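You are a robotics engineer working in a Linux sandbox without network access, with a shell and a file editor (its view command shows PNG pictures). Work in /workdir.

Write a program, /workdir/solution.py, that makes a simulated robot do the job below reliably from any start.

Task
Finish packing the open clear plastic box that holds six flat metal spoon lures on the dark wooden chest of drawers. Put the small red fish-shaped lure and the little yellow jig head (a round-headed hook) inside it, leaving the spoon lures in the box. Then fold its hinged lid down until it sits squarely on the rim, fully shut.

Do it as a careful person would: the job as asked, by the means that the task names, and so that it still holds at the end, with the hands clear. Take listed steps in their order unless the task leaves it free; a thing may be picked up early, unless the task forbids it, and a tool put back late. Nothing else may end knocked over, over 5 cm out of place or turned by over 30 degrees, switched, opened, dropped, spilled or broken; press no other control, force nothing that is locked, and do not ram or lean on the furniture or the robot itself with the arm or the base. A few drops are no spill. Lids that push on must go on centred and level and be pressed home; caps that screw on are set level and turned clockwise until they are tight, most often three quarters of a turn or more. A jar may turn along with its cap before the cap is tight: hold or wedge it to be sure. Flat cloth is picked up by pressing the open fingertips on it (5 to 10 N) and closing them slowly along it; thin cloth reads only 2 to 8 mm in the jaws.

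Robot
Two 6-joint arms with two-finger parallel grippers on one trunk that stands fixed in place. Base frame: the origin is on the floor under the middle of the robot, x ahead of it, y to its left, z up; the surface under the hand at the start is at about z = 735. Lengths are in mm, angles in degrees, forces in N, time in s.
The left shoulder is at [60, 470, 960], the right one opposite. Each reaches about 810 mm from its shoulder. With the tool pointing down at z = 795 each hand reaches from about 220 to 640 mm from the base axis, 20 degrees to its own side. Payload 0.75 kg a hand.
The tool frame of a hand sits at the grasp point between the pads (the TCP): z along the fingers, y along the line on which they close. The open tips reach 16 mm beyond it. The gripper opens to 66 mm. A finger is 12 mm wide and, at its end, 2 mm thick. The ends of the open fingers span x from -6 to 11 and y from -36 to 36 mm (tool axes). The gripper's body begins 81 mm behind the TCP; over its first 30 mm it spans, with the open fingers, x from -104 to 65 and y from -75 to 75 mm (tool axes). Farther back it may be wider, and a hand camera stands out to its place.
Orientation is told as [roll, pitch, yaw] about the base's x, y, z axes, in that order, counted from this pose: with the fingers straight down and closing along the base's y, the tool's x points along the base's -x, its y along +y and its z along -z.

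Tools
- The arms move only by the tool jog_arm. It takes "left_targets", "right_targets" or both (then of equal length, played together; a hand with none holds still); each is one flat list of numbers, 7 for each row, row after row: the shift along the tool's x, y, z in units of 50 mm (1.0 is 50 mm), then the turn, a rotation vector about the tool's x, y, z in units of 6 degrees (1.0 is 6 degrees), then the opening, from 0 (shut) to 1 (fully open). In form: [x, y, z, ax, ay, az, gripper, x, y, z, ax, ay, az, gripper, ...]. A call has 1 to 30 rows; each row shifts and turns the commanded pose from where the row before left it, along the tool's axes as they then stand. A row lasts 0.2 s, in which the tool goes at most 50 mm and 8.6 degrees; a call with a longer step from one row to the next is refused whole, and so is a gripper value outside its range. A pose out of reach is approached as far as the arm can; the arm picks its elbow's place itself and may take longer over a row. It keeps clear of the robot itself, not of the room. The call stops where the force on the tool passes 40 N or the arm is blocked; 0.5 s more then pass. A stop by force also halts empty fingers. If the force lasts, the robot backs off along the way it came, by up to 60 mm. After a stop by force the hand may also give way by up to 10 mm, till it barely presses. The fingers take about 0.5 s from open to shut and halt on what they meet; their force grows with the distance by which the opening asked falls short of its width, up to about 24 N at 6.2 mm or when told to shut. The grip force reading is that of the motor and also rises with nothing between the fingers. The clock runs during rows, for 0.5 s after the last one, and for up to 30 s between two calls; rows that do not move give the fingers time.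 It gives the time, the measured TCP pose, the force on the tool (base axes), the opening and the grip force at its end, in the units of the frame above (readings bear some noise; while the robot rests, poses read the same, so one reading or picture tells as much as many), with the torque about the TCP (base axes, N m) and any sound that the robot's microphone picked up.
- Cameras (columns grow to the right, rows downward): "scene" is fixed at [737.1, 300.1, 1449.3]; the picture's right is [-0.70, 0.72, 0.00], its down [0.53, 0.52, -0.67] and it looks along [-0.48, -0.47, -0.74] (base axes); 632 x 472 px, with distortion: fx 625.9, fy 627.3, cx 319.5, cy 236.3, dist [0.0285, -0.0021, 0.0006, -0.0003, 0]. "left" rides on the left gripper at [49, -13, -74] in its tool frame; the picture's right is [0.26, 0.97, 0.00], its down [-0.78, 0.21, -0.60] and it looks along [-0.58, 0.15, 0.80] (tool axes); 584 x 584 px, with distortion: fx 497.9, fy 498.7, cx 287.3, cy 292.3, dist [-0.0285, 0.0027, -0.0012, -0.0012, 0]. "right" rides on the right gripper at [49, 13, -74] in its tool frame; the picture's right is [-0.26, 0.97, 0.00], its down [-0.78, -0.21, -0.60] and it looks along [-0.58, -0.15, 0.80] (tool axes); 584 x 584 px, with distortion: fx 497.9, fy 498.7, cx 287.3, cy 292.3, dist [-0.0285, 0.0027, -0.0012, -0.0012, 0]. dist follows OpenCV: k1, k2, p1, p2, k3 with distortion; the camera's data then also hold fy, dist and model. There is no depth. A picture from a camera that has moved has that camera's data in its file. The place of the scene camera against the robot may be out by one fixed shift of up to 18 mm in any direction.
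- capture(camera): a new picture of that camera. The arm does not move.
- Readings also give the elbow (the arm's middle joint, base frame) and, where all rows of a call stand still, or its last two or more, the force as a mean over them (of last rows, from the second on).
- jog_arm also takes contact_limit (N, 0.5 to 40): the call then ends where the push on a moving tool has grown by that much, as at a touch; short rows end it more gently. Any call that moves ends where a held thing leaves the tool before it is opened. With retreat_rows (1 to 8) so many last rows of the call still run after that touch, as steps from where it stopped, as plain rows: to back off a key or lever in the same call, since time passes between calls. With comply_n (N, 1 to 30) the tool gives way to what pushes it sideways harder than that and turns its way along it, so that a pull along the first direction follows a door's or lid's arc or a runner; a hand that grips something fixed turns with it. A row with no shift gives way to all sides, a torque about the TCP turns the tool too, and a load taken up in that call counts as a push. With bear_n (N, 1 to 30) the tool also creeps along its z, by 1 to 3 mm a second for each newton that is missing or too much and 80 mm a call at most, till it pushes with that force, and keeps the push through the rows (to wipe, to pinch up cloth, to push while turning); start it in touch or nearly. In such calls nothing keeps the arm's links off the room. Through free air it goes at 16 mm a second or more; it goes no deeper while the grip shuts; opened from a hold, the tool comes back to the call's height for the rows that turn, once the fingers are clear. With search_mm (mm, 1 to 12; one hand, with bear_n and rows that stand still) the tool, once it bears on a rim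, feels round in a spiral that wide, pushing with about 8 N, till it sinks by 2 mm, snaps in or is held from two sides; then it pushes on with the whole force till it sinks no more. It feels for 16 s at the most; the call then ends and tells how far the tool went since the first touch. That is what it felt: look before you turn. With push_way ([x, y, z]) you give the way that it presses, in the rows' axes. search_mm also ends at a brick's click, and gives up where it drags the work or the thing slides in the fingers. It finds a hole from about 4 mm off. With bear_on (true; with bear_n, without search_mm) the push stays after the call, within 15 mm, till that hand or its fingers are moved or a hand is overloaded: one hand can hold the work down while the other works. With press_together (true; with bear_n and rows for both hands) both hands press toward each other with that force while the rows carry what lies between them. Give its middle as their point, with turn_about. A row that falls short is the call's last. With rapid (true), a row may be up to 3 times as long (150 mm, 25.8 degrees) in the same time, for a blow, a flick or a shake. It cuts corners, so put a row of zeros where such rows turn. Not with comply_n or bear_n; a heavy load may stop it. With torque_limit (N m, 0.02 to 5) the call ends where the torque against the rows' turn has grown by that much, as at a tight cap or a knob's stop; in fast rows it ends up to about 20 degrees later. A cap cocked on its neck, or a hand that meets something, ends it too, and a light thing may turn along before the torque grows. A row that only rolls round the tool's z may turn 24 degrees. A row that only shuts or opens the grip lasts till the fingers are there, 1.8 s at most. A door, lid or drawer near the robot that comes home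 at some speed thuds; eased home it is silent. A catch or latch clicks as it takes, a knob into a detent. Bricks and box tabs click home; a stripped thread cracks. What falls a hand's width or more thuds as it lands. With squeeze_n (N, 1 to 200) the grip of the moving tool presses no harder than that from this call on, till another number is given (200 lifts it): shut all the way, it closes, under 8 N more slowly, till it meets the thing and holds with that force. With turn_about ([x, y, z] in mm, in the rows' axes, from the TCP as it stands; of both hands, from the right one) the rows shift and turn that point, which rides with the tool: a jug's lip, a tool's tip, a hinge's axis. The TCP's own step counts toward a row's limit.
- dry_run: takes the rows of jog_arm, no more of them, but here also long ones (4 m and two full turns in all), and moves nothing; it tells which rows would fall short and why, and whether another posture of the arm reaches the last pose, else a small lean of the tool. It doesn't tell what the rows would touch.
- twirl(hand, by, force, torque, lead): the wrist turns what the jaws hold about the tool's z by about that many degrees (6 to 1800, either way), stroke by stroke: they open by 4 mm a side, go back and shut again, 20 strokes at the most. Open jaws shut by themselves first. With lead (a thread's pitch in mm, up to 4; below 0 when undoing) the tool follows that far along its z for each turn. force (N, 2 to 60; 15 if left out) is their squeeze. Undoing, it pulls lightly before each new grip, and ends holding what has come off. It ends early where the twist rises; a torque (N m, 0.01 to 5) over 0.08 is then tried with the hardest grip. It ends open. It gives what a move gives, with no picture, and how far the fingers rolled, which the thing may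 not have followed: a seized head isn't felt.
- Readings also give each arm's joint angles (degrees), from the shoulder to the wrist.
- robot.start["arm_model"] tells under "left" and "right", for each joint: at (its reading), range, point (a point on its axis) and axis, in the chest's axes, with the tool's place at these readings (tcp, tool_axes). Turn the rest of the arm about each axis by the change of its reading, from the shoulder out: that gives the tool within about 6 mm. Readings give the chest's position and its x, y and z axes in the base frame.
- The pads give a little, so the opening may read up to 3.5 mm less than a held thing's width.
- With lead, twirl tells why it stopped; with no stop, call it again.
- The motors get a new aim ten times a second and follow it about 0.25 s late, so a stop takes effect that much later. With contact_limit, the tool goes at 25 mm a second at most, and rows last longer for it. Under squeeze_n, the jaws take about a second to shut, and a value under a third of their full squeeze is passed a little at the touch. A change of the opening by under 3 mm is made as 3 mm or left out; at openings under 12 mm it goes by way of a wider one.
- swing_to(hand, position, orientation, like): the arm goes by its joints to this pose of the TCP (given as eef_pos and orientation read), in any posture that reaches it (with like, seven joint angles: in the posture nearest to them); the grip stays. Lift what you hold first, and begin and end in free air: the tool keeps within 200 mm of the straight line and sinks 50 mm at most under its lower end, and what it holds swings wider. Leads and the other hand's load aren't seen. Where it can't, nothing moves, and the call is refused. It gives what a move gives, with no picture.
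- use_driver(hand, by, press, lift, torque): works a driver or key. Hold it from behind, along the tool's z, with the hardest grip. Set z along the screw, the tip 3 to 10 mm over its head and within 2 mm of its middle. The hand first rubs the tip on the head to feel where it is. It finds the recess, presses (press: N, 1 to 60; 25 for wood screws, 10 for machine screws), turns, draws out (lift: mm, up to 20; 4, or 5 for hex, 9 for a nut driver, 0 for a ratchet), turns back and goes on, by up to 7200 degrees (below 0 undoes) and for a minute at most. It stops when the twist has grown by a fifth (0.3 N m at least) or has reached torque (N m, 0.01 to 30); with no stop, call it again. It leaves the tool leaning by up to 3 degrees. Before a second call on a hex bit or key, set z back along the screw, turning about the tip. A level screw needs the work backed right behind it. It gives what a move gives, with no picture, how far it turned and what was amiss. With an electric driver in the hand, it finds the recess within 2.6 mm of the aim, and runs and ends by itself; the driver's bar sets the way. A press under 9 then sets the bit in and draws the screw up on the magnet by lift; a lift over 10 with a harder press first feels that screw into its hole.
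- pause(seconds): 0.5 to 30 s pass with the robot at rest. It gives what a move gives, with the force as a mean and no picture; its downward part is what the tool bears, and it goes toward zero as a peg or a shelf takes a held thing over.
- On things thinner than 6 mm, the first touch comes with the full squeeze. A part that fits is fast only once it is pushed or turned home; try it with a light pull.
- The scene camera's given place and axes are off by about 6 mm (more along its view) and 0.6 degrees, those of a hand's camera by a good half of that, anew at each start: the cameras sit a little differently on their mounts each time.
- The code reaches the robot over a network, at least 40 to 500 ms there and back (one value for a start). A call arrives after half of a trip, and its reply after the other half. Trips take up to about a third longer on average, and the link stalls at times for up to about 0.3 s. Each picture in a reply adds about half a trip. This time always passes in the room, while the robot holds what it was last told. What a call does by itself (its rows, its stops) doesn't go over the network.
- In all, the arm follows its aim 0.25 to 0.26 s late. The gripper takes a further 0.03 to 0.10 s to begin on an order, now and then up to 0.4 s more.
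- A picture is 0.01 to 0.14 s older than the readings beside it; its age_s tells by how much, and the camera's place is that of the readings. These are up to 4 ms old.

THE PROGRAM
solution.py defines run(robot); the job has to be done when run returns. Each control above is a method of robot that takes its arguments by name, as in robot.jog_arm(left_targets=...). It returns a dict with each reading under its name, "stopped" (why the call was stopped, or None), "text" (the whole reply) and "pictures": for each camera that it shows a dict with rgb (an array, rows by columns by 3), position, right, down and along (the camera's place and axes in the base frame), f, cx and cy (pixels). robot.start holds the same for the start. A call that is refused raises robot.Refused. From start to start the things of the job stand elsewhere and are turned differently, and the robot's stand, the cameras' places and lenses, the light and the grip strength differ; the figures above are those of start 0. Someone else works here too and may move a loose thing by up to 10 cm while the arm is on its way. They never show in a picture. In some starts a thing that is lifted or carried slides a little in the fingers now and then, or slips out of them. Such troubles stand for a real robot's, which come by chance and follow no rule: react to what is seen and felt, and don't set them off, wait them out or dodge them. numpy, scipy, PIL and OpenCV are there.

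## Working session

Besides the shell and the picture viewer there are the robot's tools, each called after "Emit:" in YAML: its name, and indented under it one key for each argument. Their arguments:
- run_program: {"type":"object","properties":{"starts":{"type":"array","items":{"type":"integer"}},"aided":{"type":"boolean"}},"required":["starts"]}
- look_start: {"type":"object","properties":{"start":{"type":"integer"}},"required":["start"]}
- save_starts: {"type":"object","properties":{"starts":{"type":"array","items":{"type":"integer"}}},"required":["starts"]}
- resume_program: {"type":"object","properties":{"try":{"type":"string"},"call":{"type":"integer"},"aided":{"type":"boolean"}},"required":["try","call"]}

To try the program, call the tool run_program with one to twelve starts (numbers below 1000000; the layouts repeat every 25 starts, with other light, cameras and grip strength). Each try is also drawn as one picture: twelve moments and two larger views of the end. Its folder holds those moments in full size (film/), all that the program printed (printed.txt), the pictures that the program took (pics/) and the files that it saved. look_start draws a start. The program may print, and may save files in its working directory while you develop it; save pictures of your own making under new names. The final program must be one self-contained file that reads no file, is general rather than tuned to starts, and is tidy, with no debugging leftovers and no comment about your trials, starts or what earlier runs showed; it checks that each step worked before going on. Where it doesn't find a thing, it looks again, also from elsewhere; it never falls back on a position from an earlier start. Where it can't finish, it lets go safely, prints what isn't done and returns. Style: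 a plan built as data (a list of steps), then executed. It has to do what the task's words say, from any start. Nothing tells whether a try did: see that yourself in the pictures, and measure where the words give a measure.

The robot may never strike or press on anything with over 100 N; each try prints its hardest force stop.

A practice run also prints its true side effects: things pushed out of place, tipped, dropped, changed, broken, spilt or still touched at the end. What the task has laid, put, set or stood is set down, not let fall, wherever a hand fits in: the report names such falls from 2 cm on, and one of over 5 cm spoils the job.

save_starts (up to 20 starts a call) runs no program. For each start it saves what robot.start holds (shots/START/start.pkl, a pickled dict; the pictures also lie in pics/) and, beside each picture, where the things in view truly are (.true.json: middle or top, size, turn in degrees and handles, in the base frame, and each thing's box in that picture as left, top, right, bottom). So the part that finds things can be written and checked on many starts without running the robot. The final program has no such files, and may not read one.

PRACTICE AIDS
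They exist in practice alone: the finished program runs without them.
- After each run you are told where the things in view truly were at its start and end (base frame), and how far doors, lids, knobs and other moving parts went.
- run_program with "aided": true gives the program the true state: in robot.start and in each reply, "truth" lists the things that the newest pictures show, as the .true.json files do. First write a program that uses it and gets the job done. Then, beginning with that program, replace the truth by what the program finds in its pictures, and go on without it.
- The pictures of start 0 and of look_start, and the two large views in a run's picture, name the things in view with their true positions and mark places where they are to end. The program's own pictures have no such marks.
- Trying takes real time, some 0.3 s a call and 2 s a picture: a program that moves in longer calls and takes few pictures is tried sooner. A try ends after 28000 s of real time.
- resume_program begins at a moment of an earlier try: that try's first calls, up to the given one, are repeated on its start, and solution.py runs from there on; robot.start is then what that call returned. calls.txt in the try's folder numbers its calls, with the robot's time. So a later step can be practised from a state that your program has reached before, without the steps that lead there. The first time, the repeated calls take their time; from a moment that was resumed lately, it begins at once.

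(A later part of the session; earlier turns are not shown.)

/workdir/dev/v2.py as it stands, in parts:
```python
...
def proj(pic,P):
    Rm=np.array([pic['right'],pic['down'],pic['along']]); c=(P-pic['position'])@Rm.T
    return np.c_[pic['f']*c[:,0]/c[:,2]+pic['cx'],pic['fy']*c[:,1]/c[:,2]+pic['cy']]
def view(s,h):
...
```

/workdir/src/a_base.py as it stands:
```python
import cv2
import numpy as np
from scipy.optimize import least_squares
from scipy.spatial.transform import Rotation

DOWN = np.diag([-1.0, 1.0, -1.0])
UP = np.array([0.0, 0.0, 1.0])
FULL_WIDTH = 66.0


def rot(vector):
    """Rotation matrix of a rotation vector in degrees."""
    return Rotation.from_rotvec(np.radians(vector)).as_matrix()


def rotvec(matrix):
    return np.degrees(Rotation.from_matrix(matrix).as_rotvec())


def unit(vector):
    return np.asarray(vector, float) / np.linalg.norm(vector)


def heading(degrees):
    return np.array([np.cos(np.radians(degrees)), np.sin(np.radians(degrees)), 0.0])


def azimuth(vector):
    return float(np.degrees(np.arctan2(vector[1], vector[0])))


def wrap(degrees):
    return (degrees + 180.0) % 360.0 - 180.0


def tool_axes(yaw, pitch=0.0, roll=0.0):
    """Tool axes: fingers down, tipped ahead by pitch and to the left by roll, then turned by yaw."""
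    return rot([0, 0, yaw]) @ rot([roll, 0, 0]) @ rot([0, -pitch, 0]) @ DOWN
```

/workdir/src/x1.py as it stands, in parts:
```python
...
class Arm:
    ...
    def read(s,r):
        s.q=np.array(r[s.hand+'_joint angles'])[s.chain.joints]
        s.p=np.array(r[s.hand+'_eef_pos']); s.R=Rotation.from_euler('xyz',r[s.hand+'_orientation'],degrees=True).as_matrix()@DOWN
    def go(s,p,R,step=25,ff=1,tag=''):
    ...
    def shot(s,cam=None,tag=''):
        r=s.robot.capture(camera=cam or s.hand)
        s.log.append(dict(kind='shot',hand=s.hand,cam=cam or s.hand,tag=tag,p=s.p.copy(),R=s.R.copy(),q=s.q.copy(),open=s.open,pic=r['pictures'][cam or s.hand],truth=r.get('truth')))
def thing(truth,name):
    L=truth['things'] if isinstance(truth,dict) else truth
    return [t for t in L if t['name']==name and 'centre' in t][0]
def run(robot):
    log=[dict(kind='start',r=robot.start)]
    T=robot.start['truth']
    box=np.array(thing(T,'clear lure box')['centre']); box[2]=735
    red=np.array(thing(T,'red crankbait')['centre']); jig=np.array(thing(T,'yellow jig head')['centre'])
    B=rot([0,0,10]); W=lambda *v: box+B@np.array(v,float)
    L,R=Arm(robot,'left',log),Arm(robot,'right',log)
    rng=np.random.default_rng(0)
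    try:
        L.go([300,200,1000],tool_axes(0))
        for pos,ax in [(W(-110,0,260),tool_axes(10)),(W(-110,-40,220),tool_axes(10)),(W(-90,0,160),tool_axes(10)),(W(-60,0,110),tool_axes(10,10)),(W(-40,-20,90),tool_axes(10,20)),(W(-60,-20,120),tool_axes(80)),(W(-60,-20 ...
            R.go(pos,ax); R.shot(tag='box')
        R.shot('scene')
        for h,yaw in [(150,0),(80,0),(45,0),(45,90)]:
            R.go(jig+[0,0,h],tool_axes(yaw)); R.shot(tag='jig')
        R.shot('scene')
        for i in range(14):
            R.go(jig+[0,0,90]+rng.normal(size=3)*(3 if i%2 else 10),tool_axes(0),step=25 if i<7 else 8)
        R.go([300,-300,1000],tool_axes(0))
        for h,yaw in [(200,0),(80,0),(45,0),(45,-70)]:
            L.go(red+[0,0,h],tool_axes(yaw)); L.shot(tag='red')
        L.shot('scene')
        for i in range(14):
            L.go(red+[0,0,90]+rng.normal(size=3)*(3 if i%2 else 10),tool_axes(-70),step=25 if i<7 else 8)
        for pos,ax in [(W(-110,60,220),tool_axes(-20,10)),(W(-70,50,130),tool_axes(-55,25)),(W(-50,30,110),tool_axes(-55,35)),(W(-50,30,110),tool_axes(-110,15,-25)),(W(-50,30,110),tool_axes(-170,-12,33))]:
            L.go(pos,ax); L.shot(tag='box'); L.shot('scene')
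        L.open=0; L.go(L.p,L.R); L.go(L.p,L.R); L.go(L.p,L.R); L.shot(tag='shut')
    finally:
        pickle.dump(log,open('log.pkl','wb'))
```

View /workdir/view/a.jpg

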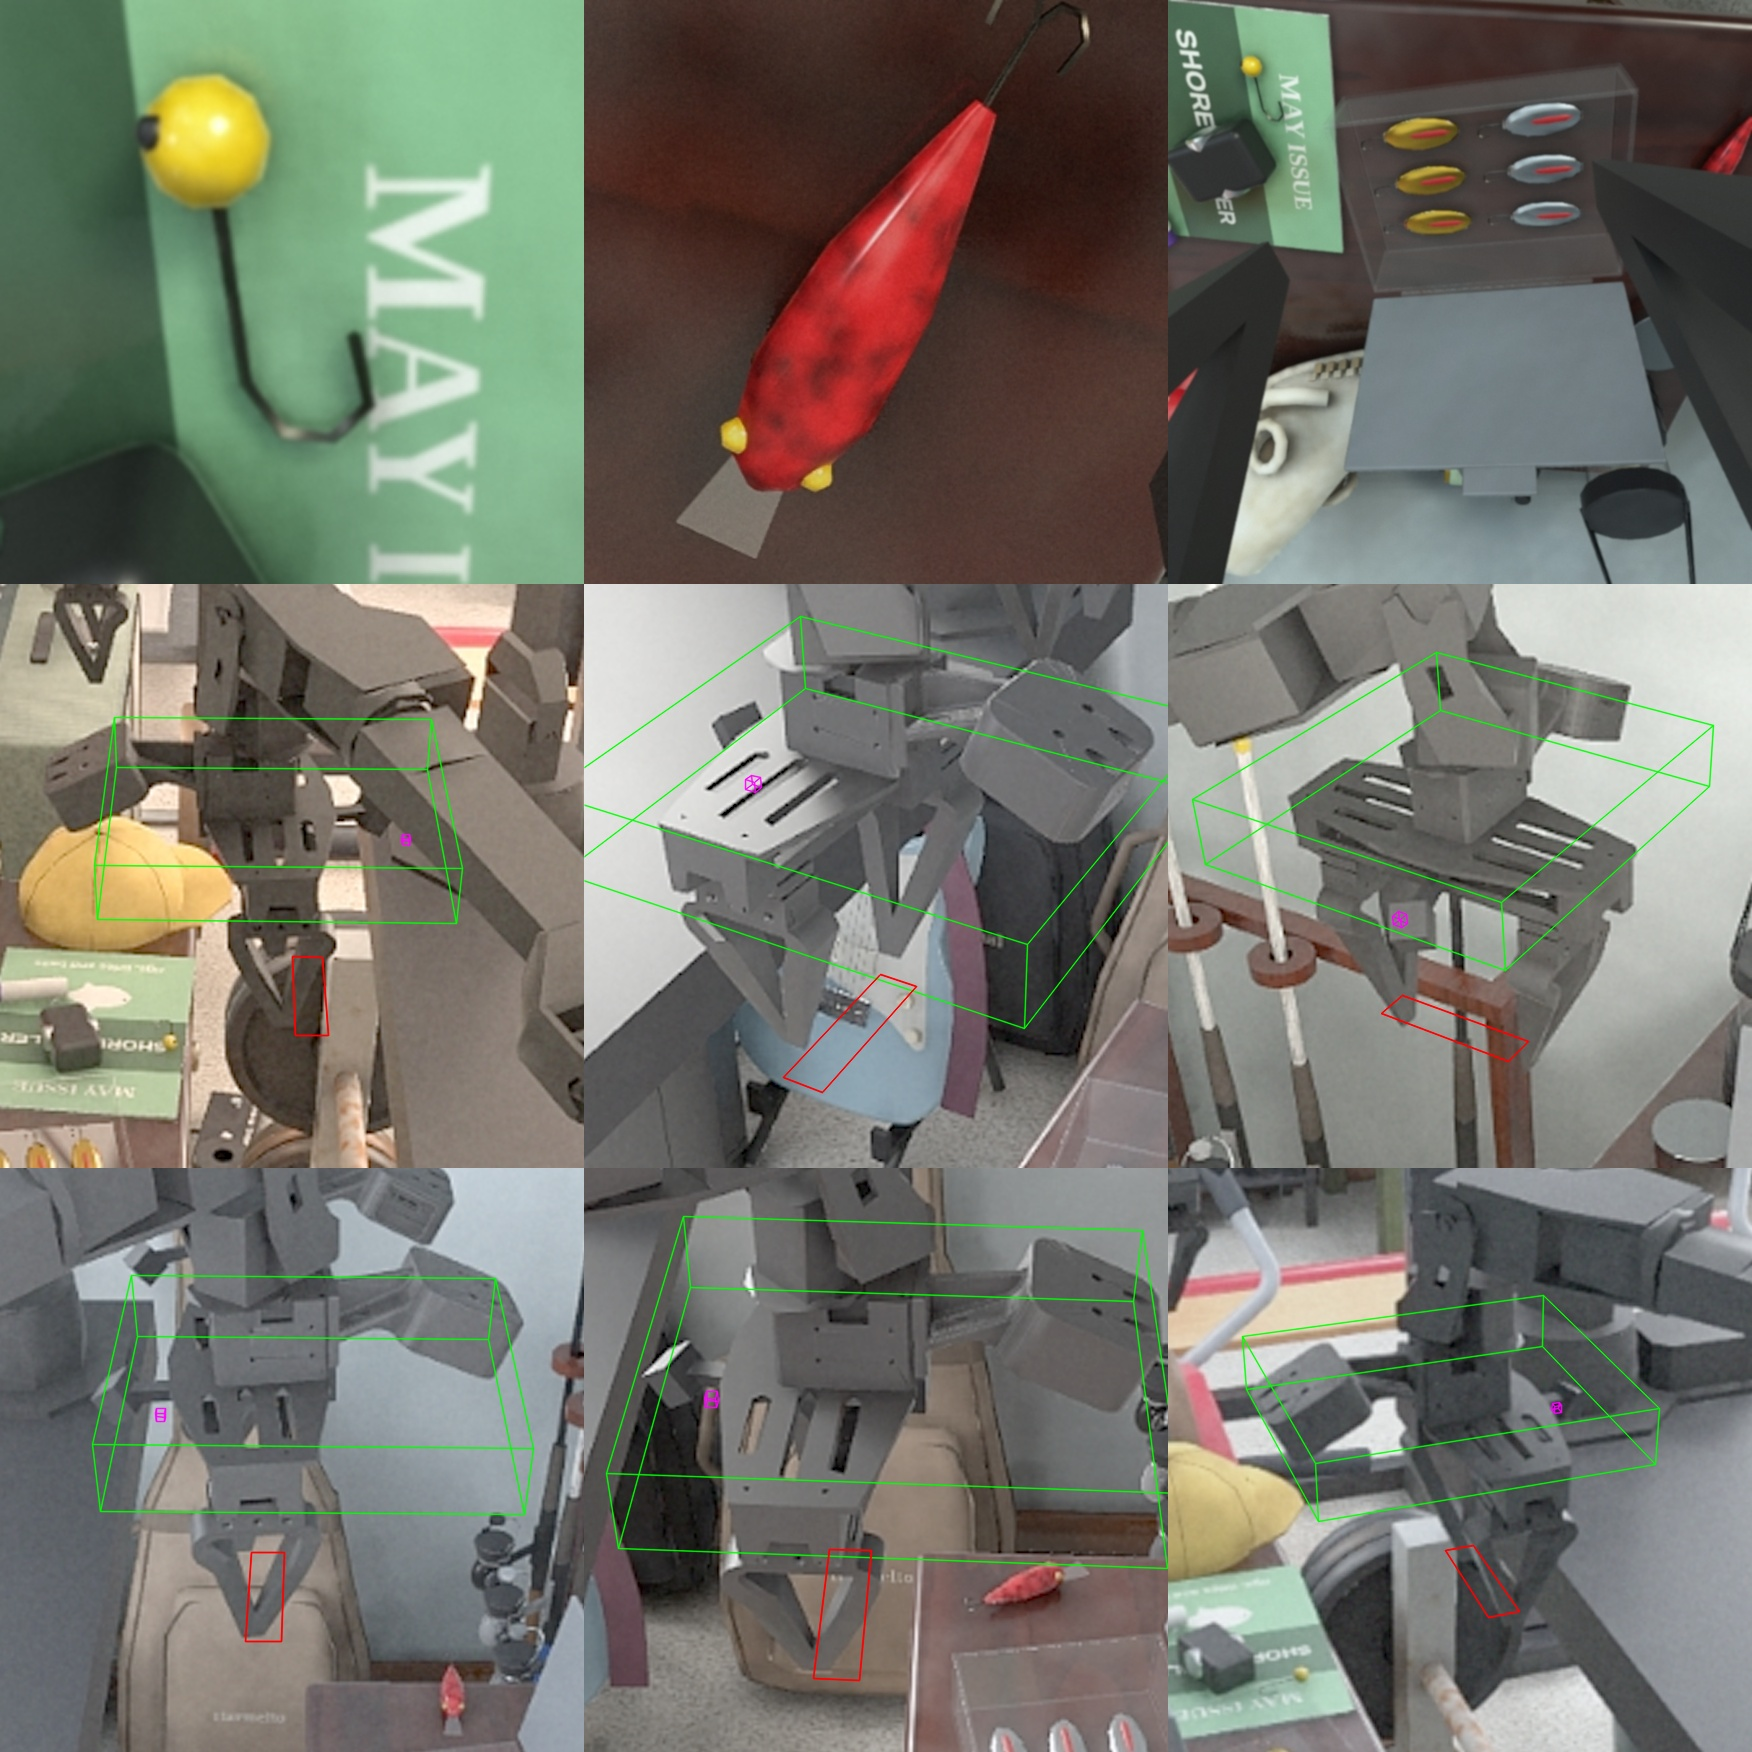

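```bash
cd /workdir; cat > dev/col.py <<'E'
import pickle,json,cv2,numpy as np
tiles=[]
for s in range(40):
    d=pickle.load(open(f'shots/{s}/start.pkl','rb'))
    row=[]
    for name,cams in (('red crankbait',('left','scene')),('yellow jig head',('right','scene')),('silver spoon lure',('left','scene')),('gold spoon lure',('right','scene'))):
        for c in cams:
            T=[t for t in json.load(open(f'shots/{s}/pics/000_{c}.true.json'))['things'] if t['name']==name and 'box' in t]
            im=d['pictures'][c]['rgb'][:,:,::-1]
            if not T: row.append(np.zeros((72,72,3),np.uint8)); continue
            b=max((t['box'] for t in T),key=lambda b:(b[2]-b[0])*(b[3]-b[1])); cx,cy=(b[0]+b[2])/2,(b[1]+b[3])/2; r=max(b[2]-b[0],b[3]-b[1])*.65+4
            k=36/r; row.append(cv2.warpAffine(im,np.array([[k,0,36-k*cx],[0,k,36-k*cy]]),(72,72),flags=cv2.INTER_CUBIC))
    tiles.append(np.hstack(row))
tiles+= [np.zeros_like(tiles[0])]*2
cv2.imwrite('view/a.jpg',np.hstack([np.vstack(tiles[i*14:i*14+14]) for i in range(3)]),[1,95])
E
python3 dev/col.py
```

```text
(no output)
```

View /workdir/view/a.jpg

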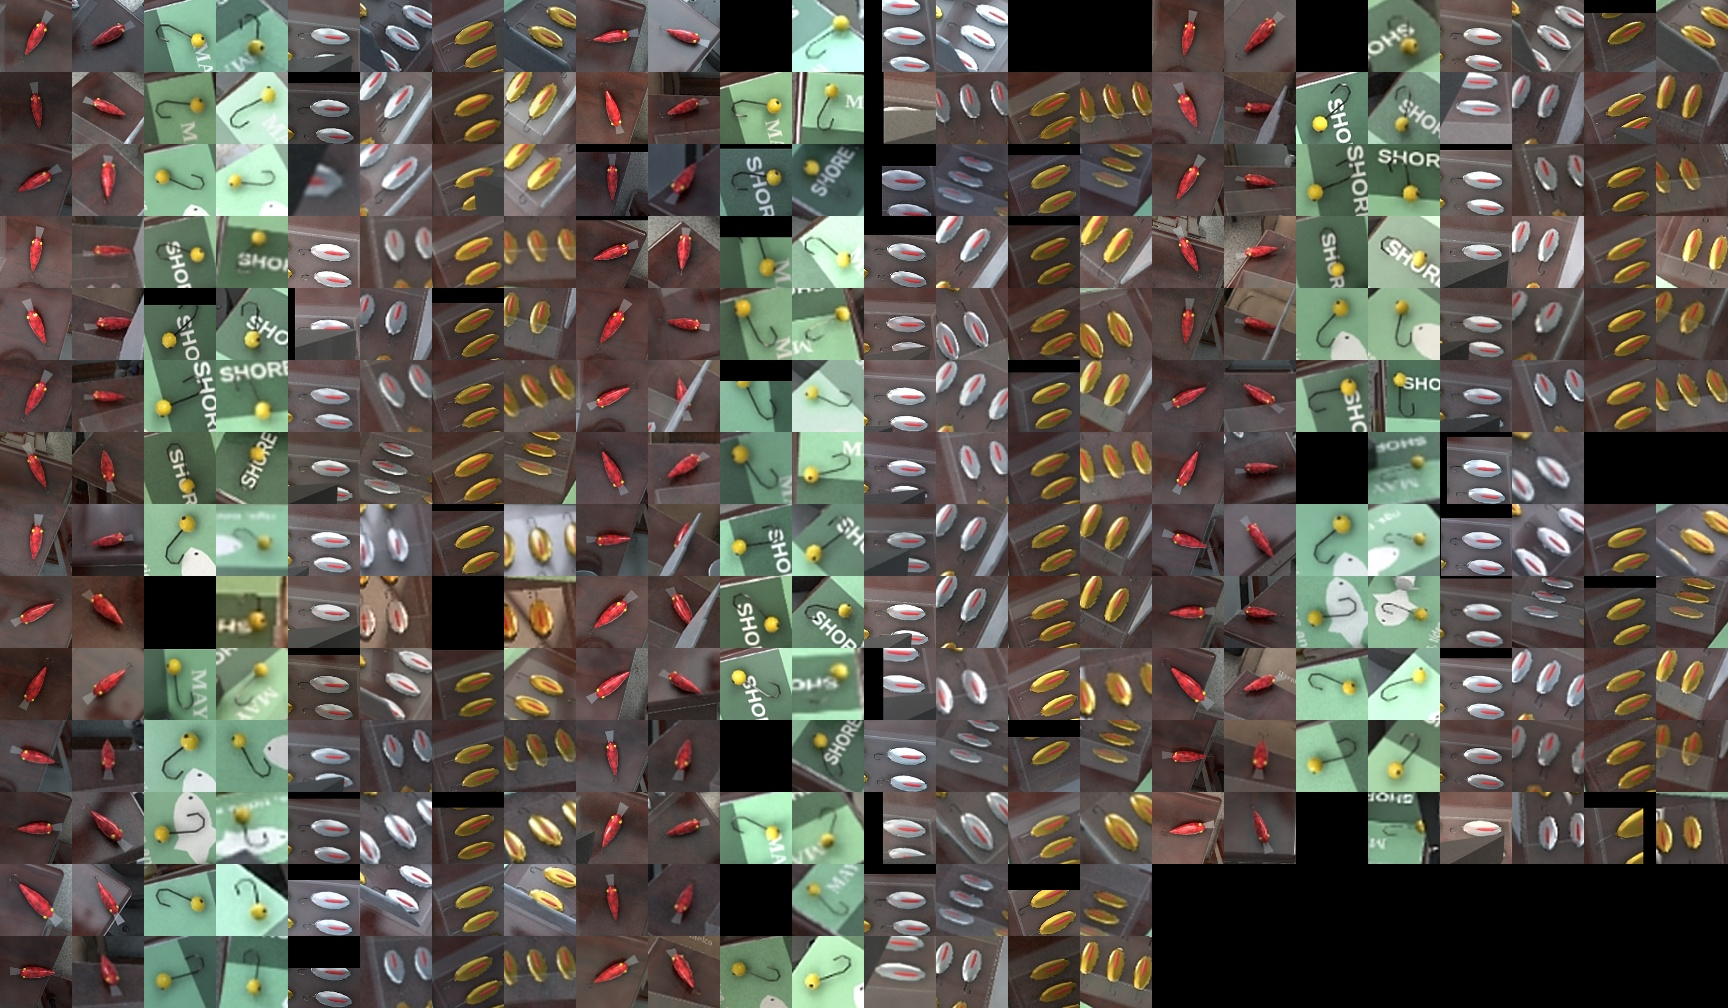

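```bash
cd /workdir; cat > src/c_view.py <<'E'


class View:
    """One undistorted picture with a pinhole camera; axes has the columns right, down, along."""

    def __init__(self, picture):
        self.focal = np.array([picture["f"], picture.get("fy", picture["f"])], float)
        self.centre = np.array([picture["cx"], picture["cy"]], float)
        self.place = np.array(picture["position"], float)
        axes = np.array([picture["right"], picture["down"], picture["along"]], float).T
        self.axes = Rotation.from_matrix(axes).as_matrix()
        lens = np.array([[self.focal[0], 0, self.centre[0]], [0, self.focal[1], self.centre[1]], [0, 0, 1]])
        rgb = np.ascontiguousarray(picture["rgb"][:, :, :3]).astype(np.float32)
        self.size = np.array(rgb.shape[1::-1])
        maps = cv2.initUndistortRectifyMap(lens, np.array(picture.get("dist", np.zeros(5)), float), None, lens,
                                           tuple(int(n) for n in self.size), cv2.CV_32FC1)
        rgb = cv2.remap(rgb, *maps, cv2.INTER_LINEAR, borderMode=cv2.BORDER_REPLICATE)
        self.rgb = cv2.GaussianBlur(rgb, (0, 0), 0.8)
        self.free = np.ones(rgb.shape[:2], np.uint8)

    def moved(self, place, axes):
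        """The same picture, taken to come from another pose."""
        other = copy.copy(self)
        other.place, other.axes = place, axes
        return other

    def project(self, points):
        local = (np.asarray(points, float) - self.place) @ self.axes
        return local[..., :2] / np.maximum(local[..., 2:], 1.0) * self.focal + self.centre

    def ray(self, pixels):
        flat = (np.asarray(pixels, float) - self.centre) / self.focal
        return np.concatenate([flat, np.ones_like(flat[..., :1])], -1) @ self.axes.T

    def on_plane(self, pixels, height):
        ray = self.ray(pixels)
        return self.place + ray * (height - self.place[2]) / np.minimum(ray[..., 2:], -0.05)

    def sample(self, image, pixels):
        grid = np.asarray(pixels, np.float32).reshape(-1, pixels.shape[-2], 2)
        values = cv2.remap(image, grid, None, cv2.INTER_LINEAR, borderMode=cv2.BORDER_REPLICATE)
        return values.reshape(pixels.shape[:-1] + image.shape[2:])

    def shows(self, pixels, margin=3):
        """Which pixels lie inside the picture and are not covered by the hand's own fingers."""
        inside = np.all((pixels >= margin) & (pixels < self.size - margin), -1)
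        x, y = np.moveaxis(np.clip(pixels, 0, self.size - 1).astype(int), -1, 0)
        return inside & (self.free[y, x] > 0)

    def redness(self):
        r, g, _ = cv2.split(self.rgb)
        return (r - g) / (r + g + 20)

    def yellowness(self):
        r, g, b = cv2.split(self.rgb)
        return (np.minimum(r, g) - b) / (np.minimum(r, g) + b + 30)


def blobs(mask, least):
    """Pixel coordinates of each connected patch of the mask."""
    count, labels, stats, _ = cv2.connectedComponentsWithStats(mask.astype(np.uint8), connectivity=4)
    for label in range(1, count):
        x, y, w, h, area = stats[label]
        if area >= least:
            rows, columns = np.nonzero(labels[y:y + h, x:x + w] == label)
            yield np.c_[columns + x, rows + y].astype(float)


def footprint(points):
    """Middle, long axis, length and width of the ellipse that matches a level patch of points."""
    middle = points.mean(0)
    spread, axes = np.linalg.eigh(np.cov((points - middle)[:, :2].T))
    width, length = 4 * np.sqrt(np.maximum(spread, 0))
    return middle, np.r_[axes[:, 1], 0.0], length, width


def find_edges(view, image, pixels, normals, reach, falling=False):
    """Shift along each normal to the best edge within reach, and that edge's strength."""
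    steps = np.arange(-reach - 1, reach + 1.01, 0.5)
    tangents = normals @ [[0, 1], [-1, 0]]
    line = pixels[:, None] + normals[:, None] * steps[:, None]
    profile = sum(view.sample(image, line + side * tangents[:, None]) for side in (-2, 0, 2)) / 3
    slope = (profile[:, 2:] - profile[:, :-2]).reshape(len(pixels), len(steps) - 2, -1)
    slope = np.maximum(-slope[..., 0], 0) if falling else np.linalg.norm(slope, axis=-1)
    steps = steps[1:-1]
    peak = (slope[:, 1:-1] >= slope[:, :-2]) & (slope[:, 1:-1] > slope[:, 2:])
    best = 1 + np.argmax(peak * np.sqrt(slope[:, 1:-1]) * np.exp(-0.5 * (steps[1:-1] / reach) ** 2), 1)
    before, at, after = (slope[np.arange(len(pixels)), best + k] for k in (-1, 0, 1))
    fine = np.clip(0.25 * (after - before) / np.maximum(2 * at - before - after, 1e-6), -0.5, 0.5)
    return steps[best] + fine, at * peak.any(1)


def edge_samples(view, segments, spacing=10.0):
    """Points along 3-D segments, about a spacing of pixels apart, with their normals in the picture."""
    points, normals, owners = [], [], []
    for index, (a, b) in enumerate(segments):
        span = np.diff(view.project([a, b]), axis=0)[0]
        count = int(np.clip(np.linalg.norm(span) / spacing, 2, 40))
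        points.append(a + (b - a) * ((np.arange(count) + 0.5) / count)[:, None])
        normals.append(np.tile(np.array([span[1], -span[0]]) / max(np.linalg.norm(span), 1e-6), (count, 1)))
        owners += [index] * count
    return np.vstack(points), np.vstack(normals), np.array(owners)


def find_stripes(view, height):
    """The red stripes of the spoon lures: pixel, place at the given height, and whether the blade is gold."""
    red, yellow, found = view.redness(), view.yellowness(), []
    green = np.ascontiguousarray(view.rgb[:, :, 1])
    chroma = view.rgb[:, :, 0] - green
    for level in (90, 70, 55, 42, 30):
        for pixels in blobs((chroma > level) & (red > level / 330) & (view.free > 0), 8):
            if len(pixels) > 6000 or not view.shows(pixels, 2).all():
                continue
            middle, axis, length, width = footprint(view.on_plane(pixels, height))
            if not (14 < length < 32 and width < 9 and length > 2.2 * width):
                continue
            along = np.linspace(-5, 5, 5)[:, None] * axis
            across = np.cross(UP, axis) * 5
            core, left, right = (view.project(middle + along + k * across) for k in (0, 1, -1))
            flank = [view.sample(green, side).mean() for side in (left, right)]
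            if min(flank) < 1.05 * view.sample(green, core).mean() or max(flank) < 1.25 * view.sample(green, core).mean():
                continue
            if all(np.linalg.norm(middle - other["place"]) > 12 for other in found):
                gold = view.sample(yellow, np.vstack([left, right])).mean() > 0.16
                found.append(dict(pixel=view.project(middle), place=middle, axis=axis, gold=gold, length=length))
    return found
E
sed -i 's/^import cv2$/import copy\nimport itertools\n\nimport cv2/' src/a_base.py
cat > dev/lib.py <<'E'
import pickle,json,sys,glob,os
for f in sorted(glob.glob('/workdir/src/[a-w]_*.py')): exec(compile(open(f).read(),f,'exec'))
np.set_printoptions(precision=2,suppress=True,linewidth=200)
def start(s): return pickle.load(open(f'/workdir/shots/{s}/start.pkl','rb'))
def truth(s):
    T={}
    for c in ('scene','left','right'):
        for t in json.load(open(f'/workdir/shots/{s}/pics/000_{c}.true.json'))['things']:
            if 'centre' in t: T[t['name']]=t
    return T
def bgr(v): return np.clip(v.rgb[:,:,::-1],0,255).astype(np.uint8).copy()
def sheet(ims,sz=290,out='/workdir/view/a.jpg',W=1750):
    ims=[cv2.resize(i,(sz,int(sz*i.shape[0]/i.shape[1])),interpolation=cv2.INTER_AREA if sz<i.shape[1] else cv2.INTER_CUBIC) for i in ims]
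    h=max(i.shape[0] for i in ims); ims=[np.pad(i,((0,h-i.shape[0]),(0,0),(0,0))) for i in ims]
    n=min(len(ims),max(1,W//sz))
    while len(ims)%n: ims.append(np.zeros_like(ims[0]))
    cv2.imwrite(out,np.vstack([np.hstack(ims[i:i+n]) for i in range(0,len(ims),n)]),[1,90])
def dots(im,uv,col=(0,255,0),r=1):
    for p in np.reshape(uv,(-1,2)):
        if np.abs(p).max()<5000: cv2.circle(im,(int(round(p[0]*16)),int(round(p[1]*16))),int(r*16),col,-1,cv2.LINE_AA,4)
def label(im,t,y=22): cv2.putText(im,str(t),(5,y),0,0.8,(0,255,255),2)
E
cat > dev/t1.py <<'E'
exec(open('dev/lib.py').read())
import time
t0=time.time()
allp=[]
for s in range(40):
    d=start(s); T=truth(s); b=np.array(T['clear lure box']['centre']); out=[]
    for c in ('scene','left','right'):
        v=View(d['pictures'][c]); F=find_stripes(v,744)
        P=np.array([(f['place']-b)@rot([0,0,10]) for f in F]).reshape(-1,3)
        ins=(np.abs(P[:,0])<80)&(np.abs(P[:,1])<100)
        out.append(f"{c} g{sum(f['gold'] for f,i in zip(F,ins) if i)} s{sum(not f['gold'] for f,i in zip(F,ins) if i)} x{(~ins).sum()}"+(f" {P[ins].mean(0)[:2]}" if ins.sum()==6 else ''))
        if c=='scene' and ins.sum()==6: 
            Q=P[ins]; allp.append(Q[np.lexsort((Q[:,0],Q[:,1]>Q[:,1].mean()))])
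    print(s,' | '.join(out))
print(np.mean(allp,0),time.time()-t0)
E
python3 dev/t1.py
```

```text
0 scene g2 s2 x0 | left g0 s1 x2 | right g3 s2 x2
1 scene g3 s3 x1 [ 4.73 17.01] | left g2 s3 x0 | right g3 s3 x0 [17.06 -8.8 ]
2 scene g3 s3 x0 [0.53 3.18] | left g0 s0 x0 | right g0 s1 x1
3 scene g0 s3 x0 | left g1 s3 x1 | right g3 s3 x1 [ 11.71 -38.56]
4 scene g2 s3 x3 | left g0 s1 x1 | right g3 s0 x1
5 scene g0 s3 x0 | left g0 s2 x0 | right g3 s2 x1
6 scene g0 s3 x0 | left g0 s3 x0 | right g3 s3 x1 [-20.77   2.74]
7 scene g3 s3 x0 [17.93  3.02] | left g2 s3 x0 | right g3 s2 x1
8 scene g3 s3 x0 [19.51 -5.21] | left g0 s1 x1 | right g0 s0 x0
9 scene g2 s2 x0 | left g0 s3 x0 | right g3 s0 x1
10 scene g3 s3 x0 [-10.42   1.2 ] | left g1 s1 x0 | right g3 s2 x0
11 scene g2 s4 x1 [-6.37 13.89] | left g2 s3 x1 | right g2 s0 x2
12 scene g3 s3 x0 [7.04 0.33] | left g0 s3 x0 | right g3 s2 x1
13 scene g3 s3 x0 [-6.38 33.52] | left g1 s3 x0 | right g3 s3 x1 [-14.34 -18.05]
14 scene g2 s2 x0 | left g0 s3 x1 | right g0 s0 x0
15 scene g0 s3 x0 | left g0 s0 x2 | right g2 s2 x2
16 scene g0 s0 x0 | left g0 s3 x0 | right g3 s0 x0
17 scene g2 s3 x1 | left g1 s3 x2 | right g3 s0 x1
18 scene g3 s3 x3 [-14.68  -8.26] | left g1 s1 x2 | right g2 s3 x0
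19 scene g3 s3 x0 [ 3.45 16.48] | left g2 s3 x1 | right g3 s0 x2
20 scene g3 s3 x0 [ 8.66 29.27] | left g0 s1 x1 | right g3 s3 x0 [-1.19  1.93]
21 scene g0 s3 x1 | left g1 s3 x0 | right g3 s3 x1 [-16.5   -5.28]
22 scene g3 s3 x1 [5.37 1.63] | left g2 s3 x1 | right g3 s1 x2
23 scene g3 s3 x1 [ -4.38 -14.54] | left g0 s2 x1 | right g3 s3 x1 [-16.96   5.48]
24 scene g0 s0 x0 | left g2 s3 x0 | right g1 s0 x1
25 scene g3 s3 x1 [-7.49 10.23] | left g0 s1 x0 | right g3 s0 x6
26 scene g0 s0 x1 | left g1 s3 x0 | right g2 s1 x1
27 scene g3 s3 x1 [11.21 -9.97] | left g0 s3 x7 | right g3 s1 x0
28 scene g2 s2 x0 | left g2 s3 x1 | right g1 s0 x2
29 scene g1 s3 x0 | left g0 s3 x3 | right g2 s0 x1
30 scene g3 s3 x0 [ 4.01 28.46] | left g2 s3 x0 | right g3 s0 x1
31 scene g3 s3 x1 [-9.75 15.5 ] | left g0 s1 x2 | right g2 s0 x0
32 scene g3 s3 x0 [13.03 -2.93] | left g1 s3 x0 | right g3 s0 x0
33 scene g3 s3 x0 [-1.75 12.49] | left g0 s1 x0 | right g3 s3 x1 [ -7.84 -12.54]
34 scene g1 s2 x3 | left g0 s2 x0 | right g0 s0 x1
35 scene g2 s3 x0 | left g0 s3 x0 | right g2 s1 x0
36 scene g0 s0 x1 | left g3 s3 x0 [0.79 7.44] | right g3 s2 x0
37 scene g3 s4 x0 | left g1 s3 x0 | right g3 s3 x1 [-17.91 -15.21]
38 scene g3 s3 x0 [ 4.37 23.88] | left g3 s2 x0 | right g3 s2 x1
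39 scene g3 s3 x0 [-9.56 24.71] | left g0 s2 x6 | right g0 s0 x1
[[-33.32 -31.2  -16.  ]
 [  1.   -30.54 -16.  ]
 [ 36.57 -30.79 -16.  ]
 [-34.46  48.65 -16.  ]
 [  1.01  49.76 -16.  ]
 [ 37.51  49.53 -16.  ]] 2.229062557220459
```

```bash
cd /workdir; cat > dev/t2.py <<'E'
exec(open('dev/lib.py').read())
log=pickle.load(open('runs/004_start9/log.pkl','rb'))
S=[e for e in log if e['kind']=='shot']
# fit stripes only, then draw rectified floor and lid views
GR=np.array([[x,y,9.] for y in (-34,46) for x in (-35,0,35)])
def pose_from(v,box):
    B=rot([0,0,10]); F=find_stripes(v,744); P=GR@B.T+box
    A=np.array([f['place'] for f in F]); 
    best=None
    for a in A:
        for p in P:
            d=np.linalg.norm((A-a+p)[:,None]-P,axis=2); sc=(d.min(1)<14).sum()-np.linalg.norm(a-p)/200
            if best is None or sc>best[0]: best=(sc,d)
    d=best[1]; m=d.min(1)<14; U=np.array([f['pixel'] for f in F])[m]; Q=P[d.argmin(1)[m]]
    def res(x):
        w=v.moved(v.place+x[:3],rot(x[3:])@v.axes); return np.r_[(w.project(Q)-U).ravel()/.5,x[:3]/20,x[3:]/5]
    x=least_squares(res,np.zeros(6)).x; print(m.sum(),x,np.abs(res(x)[:-6]).max()*.5)
    return v.moved(v.place+x[:3],rot(x[3:])@v.axes),B
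ims=[]
for pic,box in [(S[0]['pic'],[435,-90,735]),(S[2]['pic'],[435,-90,735]),(start(3)['pictures']['right'],[385,-90,735])]:
    box=np.array(box,float); v,B=pose_from(View(pic),box)
    k=2.9; g=(np.arange(584)-292)/k; X,Y=np.meshgrid(g,g,indexing='ij')
    for P in (np.stack([X,Y,9+0*X],-1),np.stack([65+(X+70)*np.cos(np.radians(80))-2*np.sin(np.radians(80)),Y,52+(X+70)*np.sin(np.radians(80))+2*np.cos(np.radians(80))],-1)):
        im=np.clip(v.sample(v.rgb,v.project(P@B.T+box)),0,255); im=(255*(im/255)**.7).astype(np.uint8)[:,:,::-1].copy()
        for t in range(-100,101,10):
            c=int(292+t*k); L=14 if t%50==0 else 6
            for q in (0,292): cv2.line(im,(c,q),(c,q+L),(0,255,0)); cv2.line(im,(q,c),(q+L,c),(0,255,0))
        ims.append(im)
sheet(ims[0::2]+ims[1::2],583)
E
python3 dev/t2.py
```

```text
5 [ 7.17 13.75  1.15 -4.53 -1.13  7.09] 0.7750711567777842
4 [ 3.23  3.88 -1.34 -2.73 -0.89  8.44] 0.27643491648987606
6 [-8.91  6.66  5.53  3.8   1.46  0.41] 0.7347518423863733
```

View /workdir/view/a.jpg

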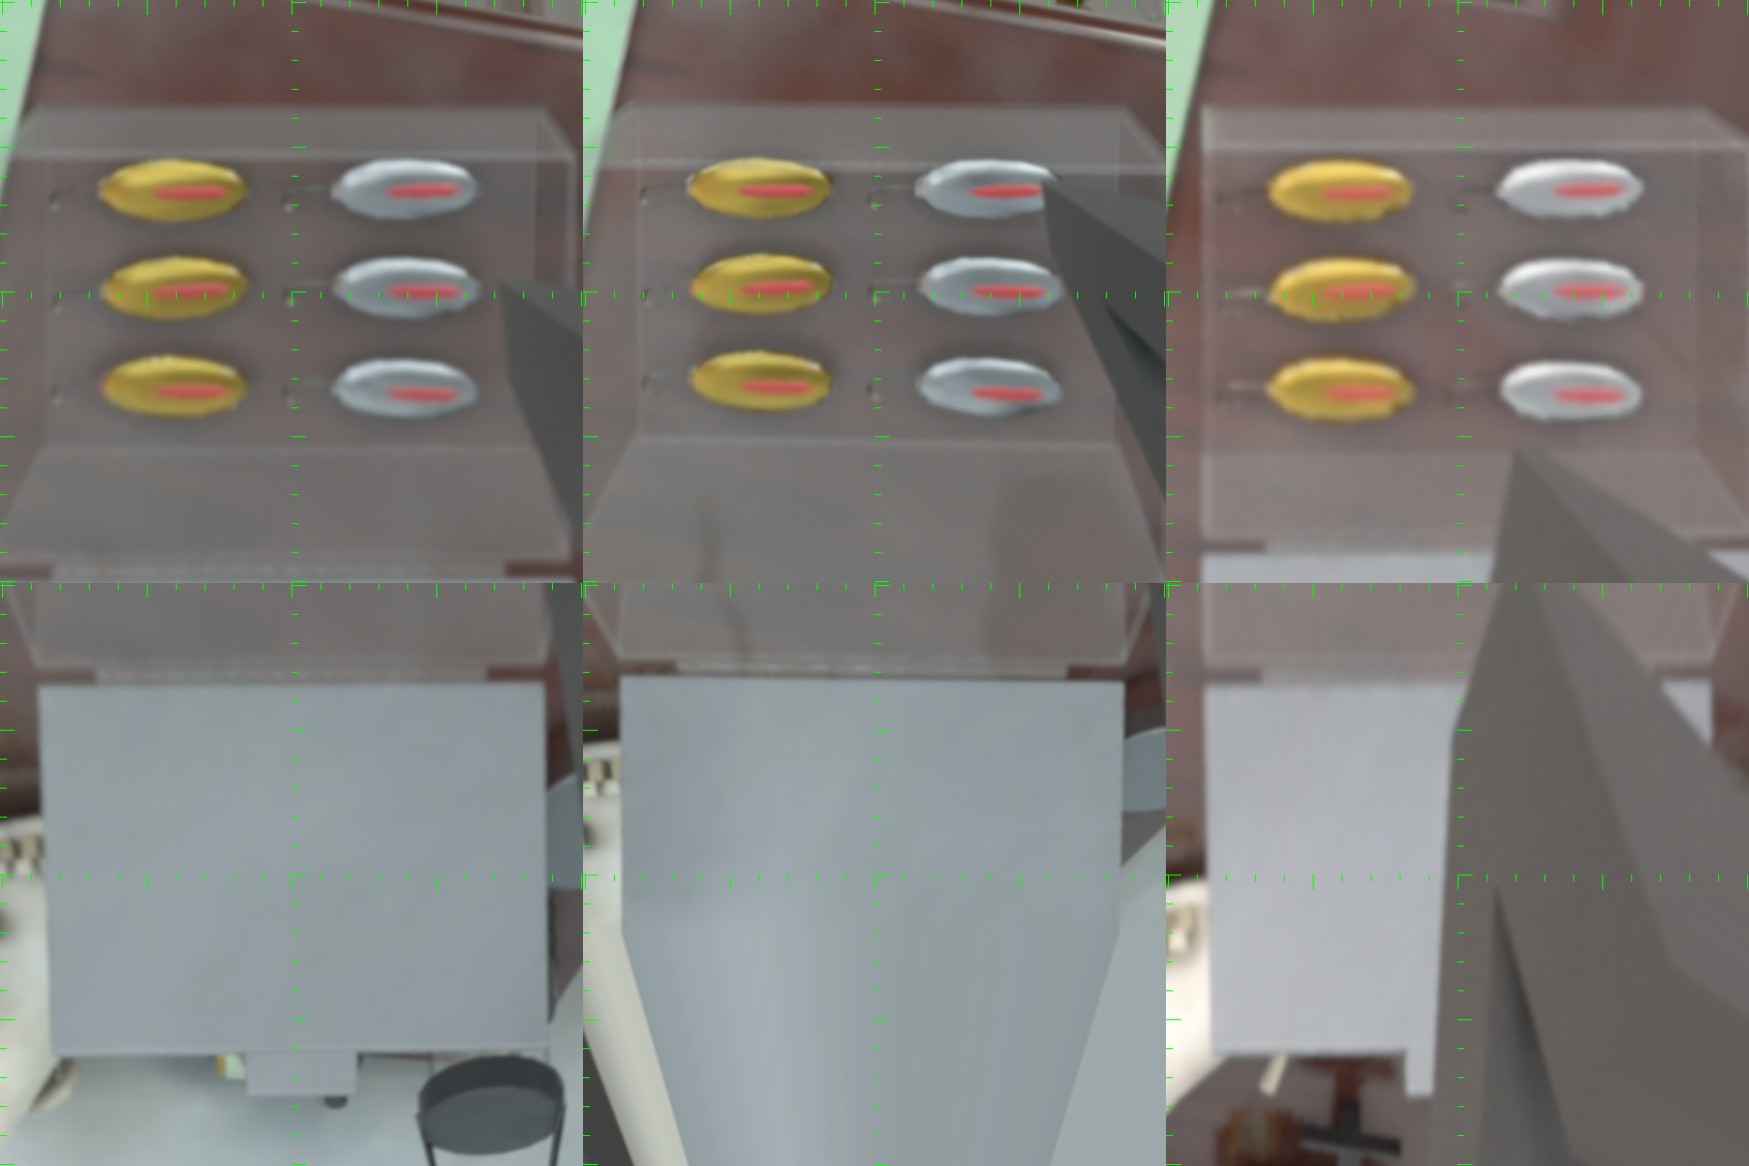

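```bash
cd /workdir; cat > src/x2.py <<'E'

import pickle
exec_src=None
E
python3 - <<'E'
s=open('/workdir/src/x1.py').read()
head=s[:s.index('def run(robot):')]
open('/workdir/src/x2.py','w').write(head+'''
def run(robot):
    log=[dict(kind='start',r=robot.start)]
    T=robot.start['truth']
    box=np.array(thing(T,'clear lure box')['centre']); box[2]=735
    red=np.array(thing(T,'red crankbait')['centre']); jig=np.array(thing(T,'yellow jig head')['centre'])
    B=rot([0,0,10]); W=lambda *v: box+B@np.array(v,float)
    L,R=Arm(robot,'left',log),Arm(robot,'right',log)
    def fingers(A):
        for o in (0.75,0.5,0.25,0,1):
            A.open=o
            robot.jog_arm(**{A.hand+'_targets':[0,0,0,0,0,0,o]*2}); A.shot(tag='fingers')
    try:
        L.go([300,250,1000],tool_axes(0))
        R.go([300,-200,1050],tool_axes(0,50)); fingers(R)
        for pos,ax in [(W(-110,0,270),tool_axes(10)),(W(-140,-60,250),tool_axes(30)),(W(-140,60,250),tool_axes(-10)),(W(-100,0,200),tool_axes(10)),(W(-90,0,160),tool_axes(10)),(W(-70,-10,120),tool_axes(10,15)),(W(-110,0,270),tool_axes(10))]:
            R.go(pos,ax); R.shot(tag='box')
        R.go(jig+[-20,0,230],tool_axes(0)); R.shot(tag='jig')
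        for h,yaw in [(140,0),(80,0),(50,0)]:
            R.go(jig+[0,0,h],tool_axes(-30,10)); R.shot(tag='jig')
        R.go(jig+[-20,0,250],tool_axes(0))
        R.go([300,-350,1000],tool_axes(0)); R.shot('scene')
        L.go([300,200,1050],tool_axes(0,50)); fingers(L)
        L.go(red+[-40,0,240],tool_axes(0)); L.shot(tag='red')
        for h in [140,80,45]:
            L.go(red+[0,0,h],tool_axes(30)); L.shot(tag='red')
        L.go(red+[-40,0,240],tool_axes(30))
        for pos,ax in [(W(-120,60,250),tool_axes(-20,15)),(W(-140,0,230),tool_axes(-10,20,-15)),(W(-100,50,170),tool_axes(-50,25)),(W(-80,30,130),tool_axes(-55,35))]:
            L.go(pos,ax); L.shot(tag='box')
    finally:
        pickle.dump(log,open('log.pkl','wb'))
''')
E
cat src/a_base.py src/b_arm.py src/x2.py > solution.py
```

```text
(no output)
```

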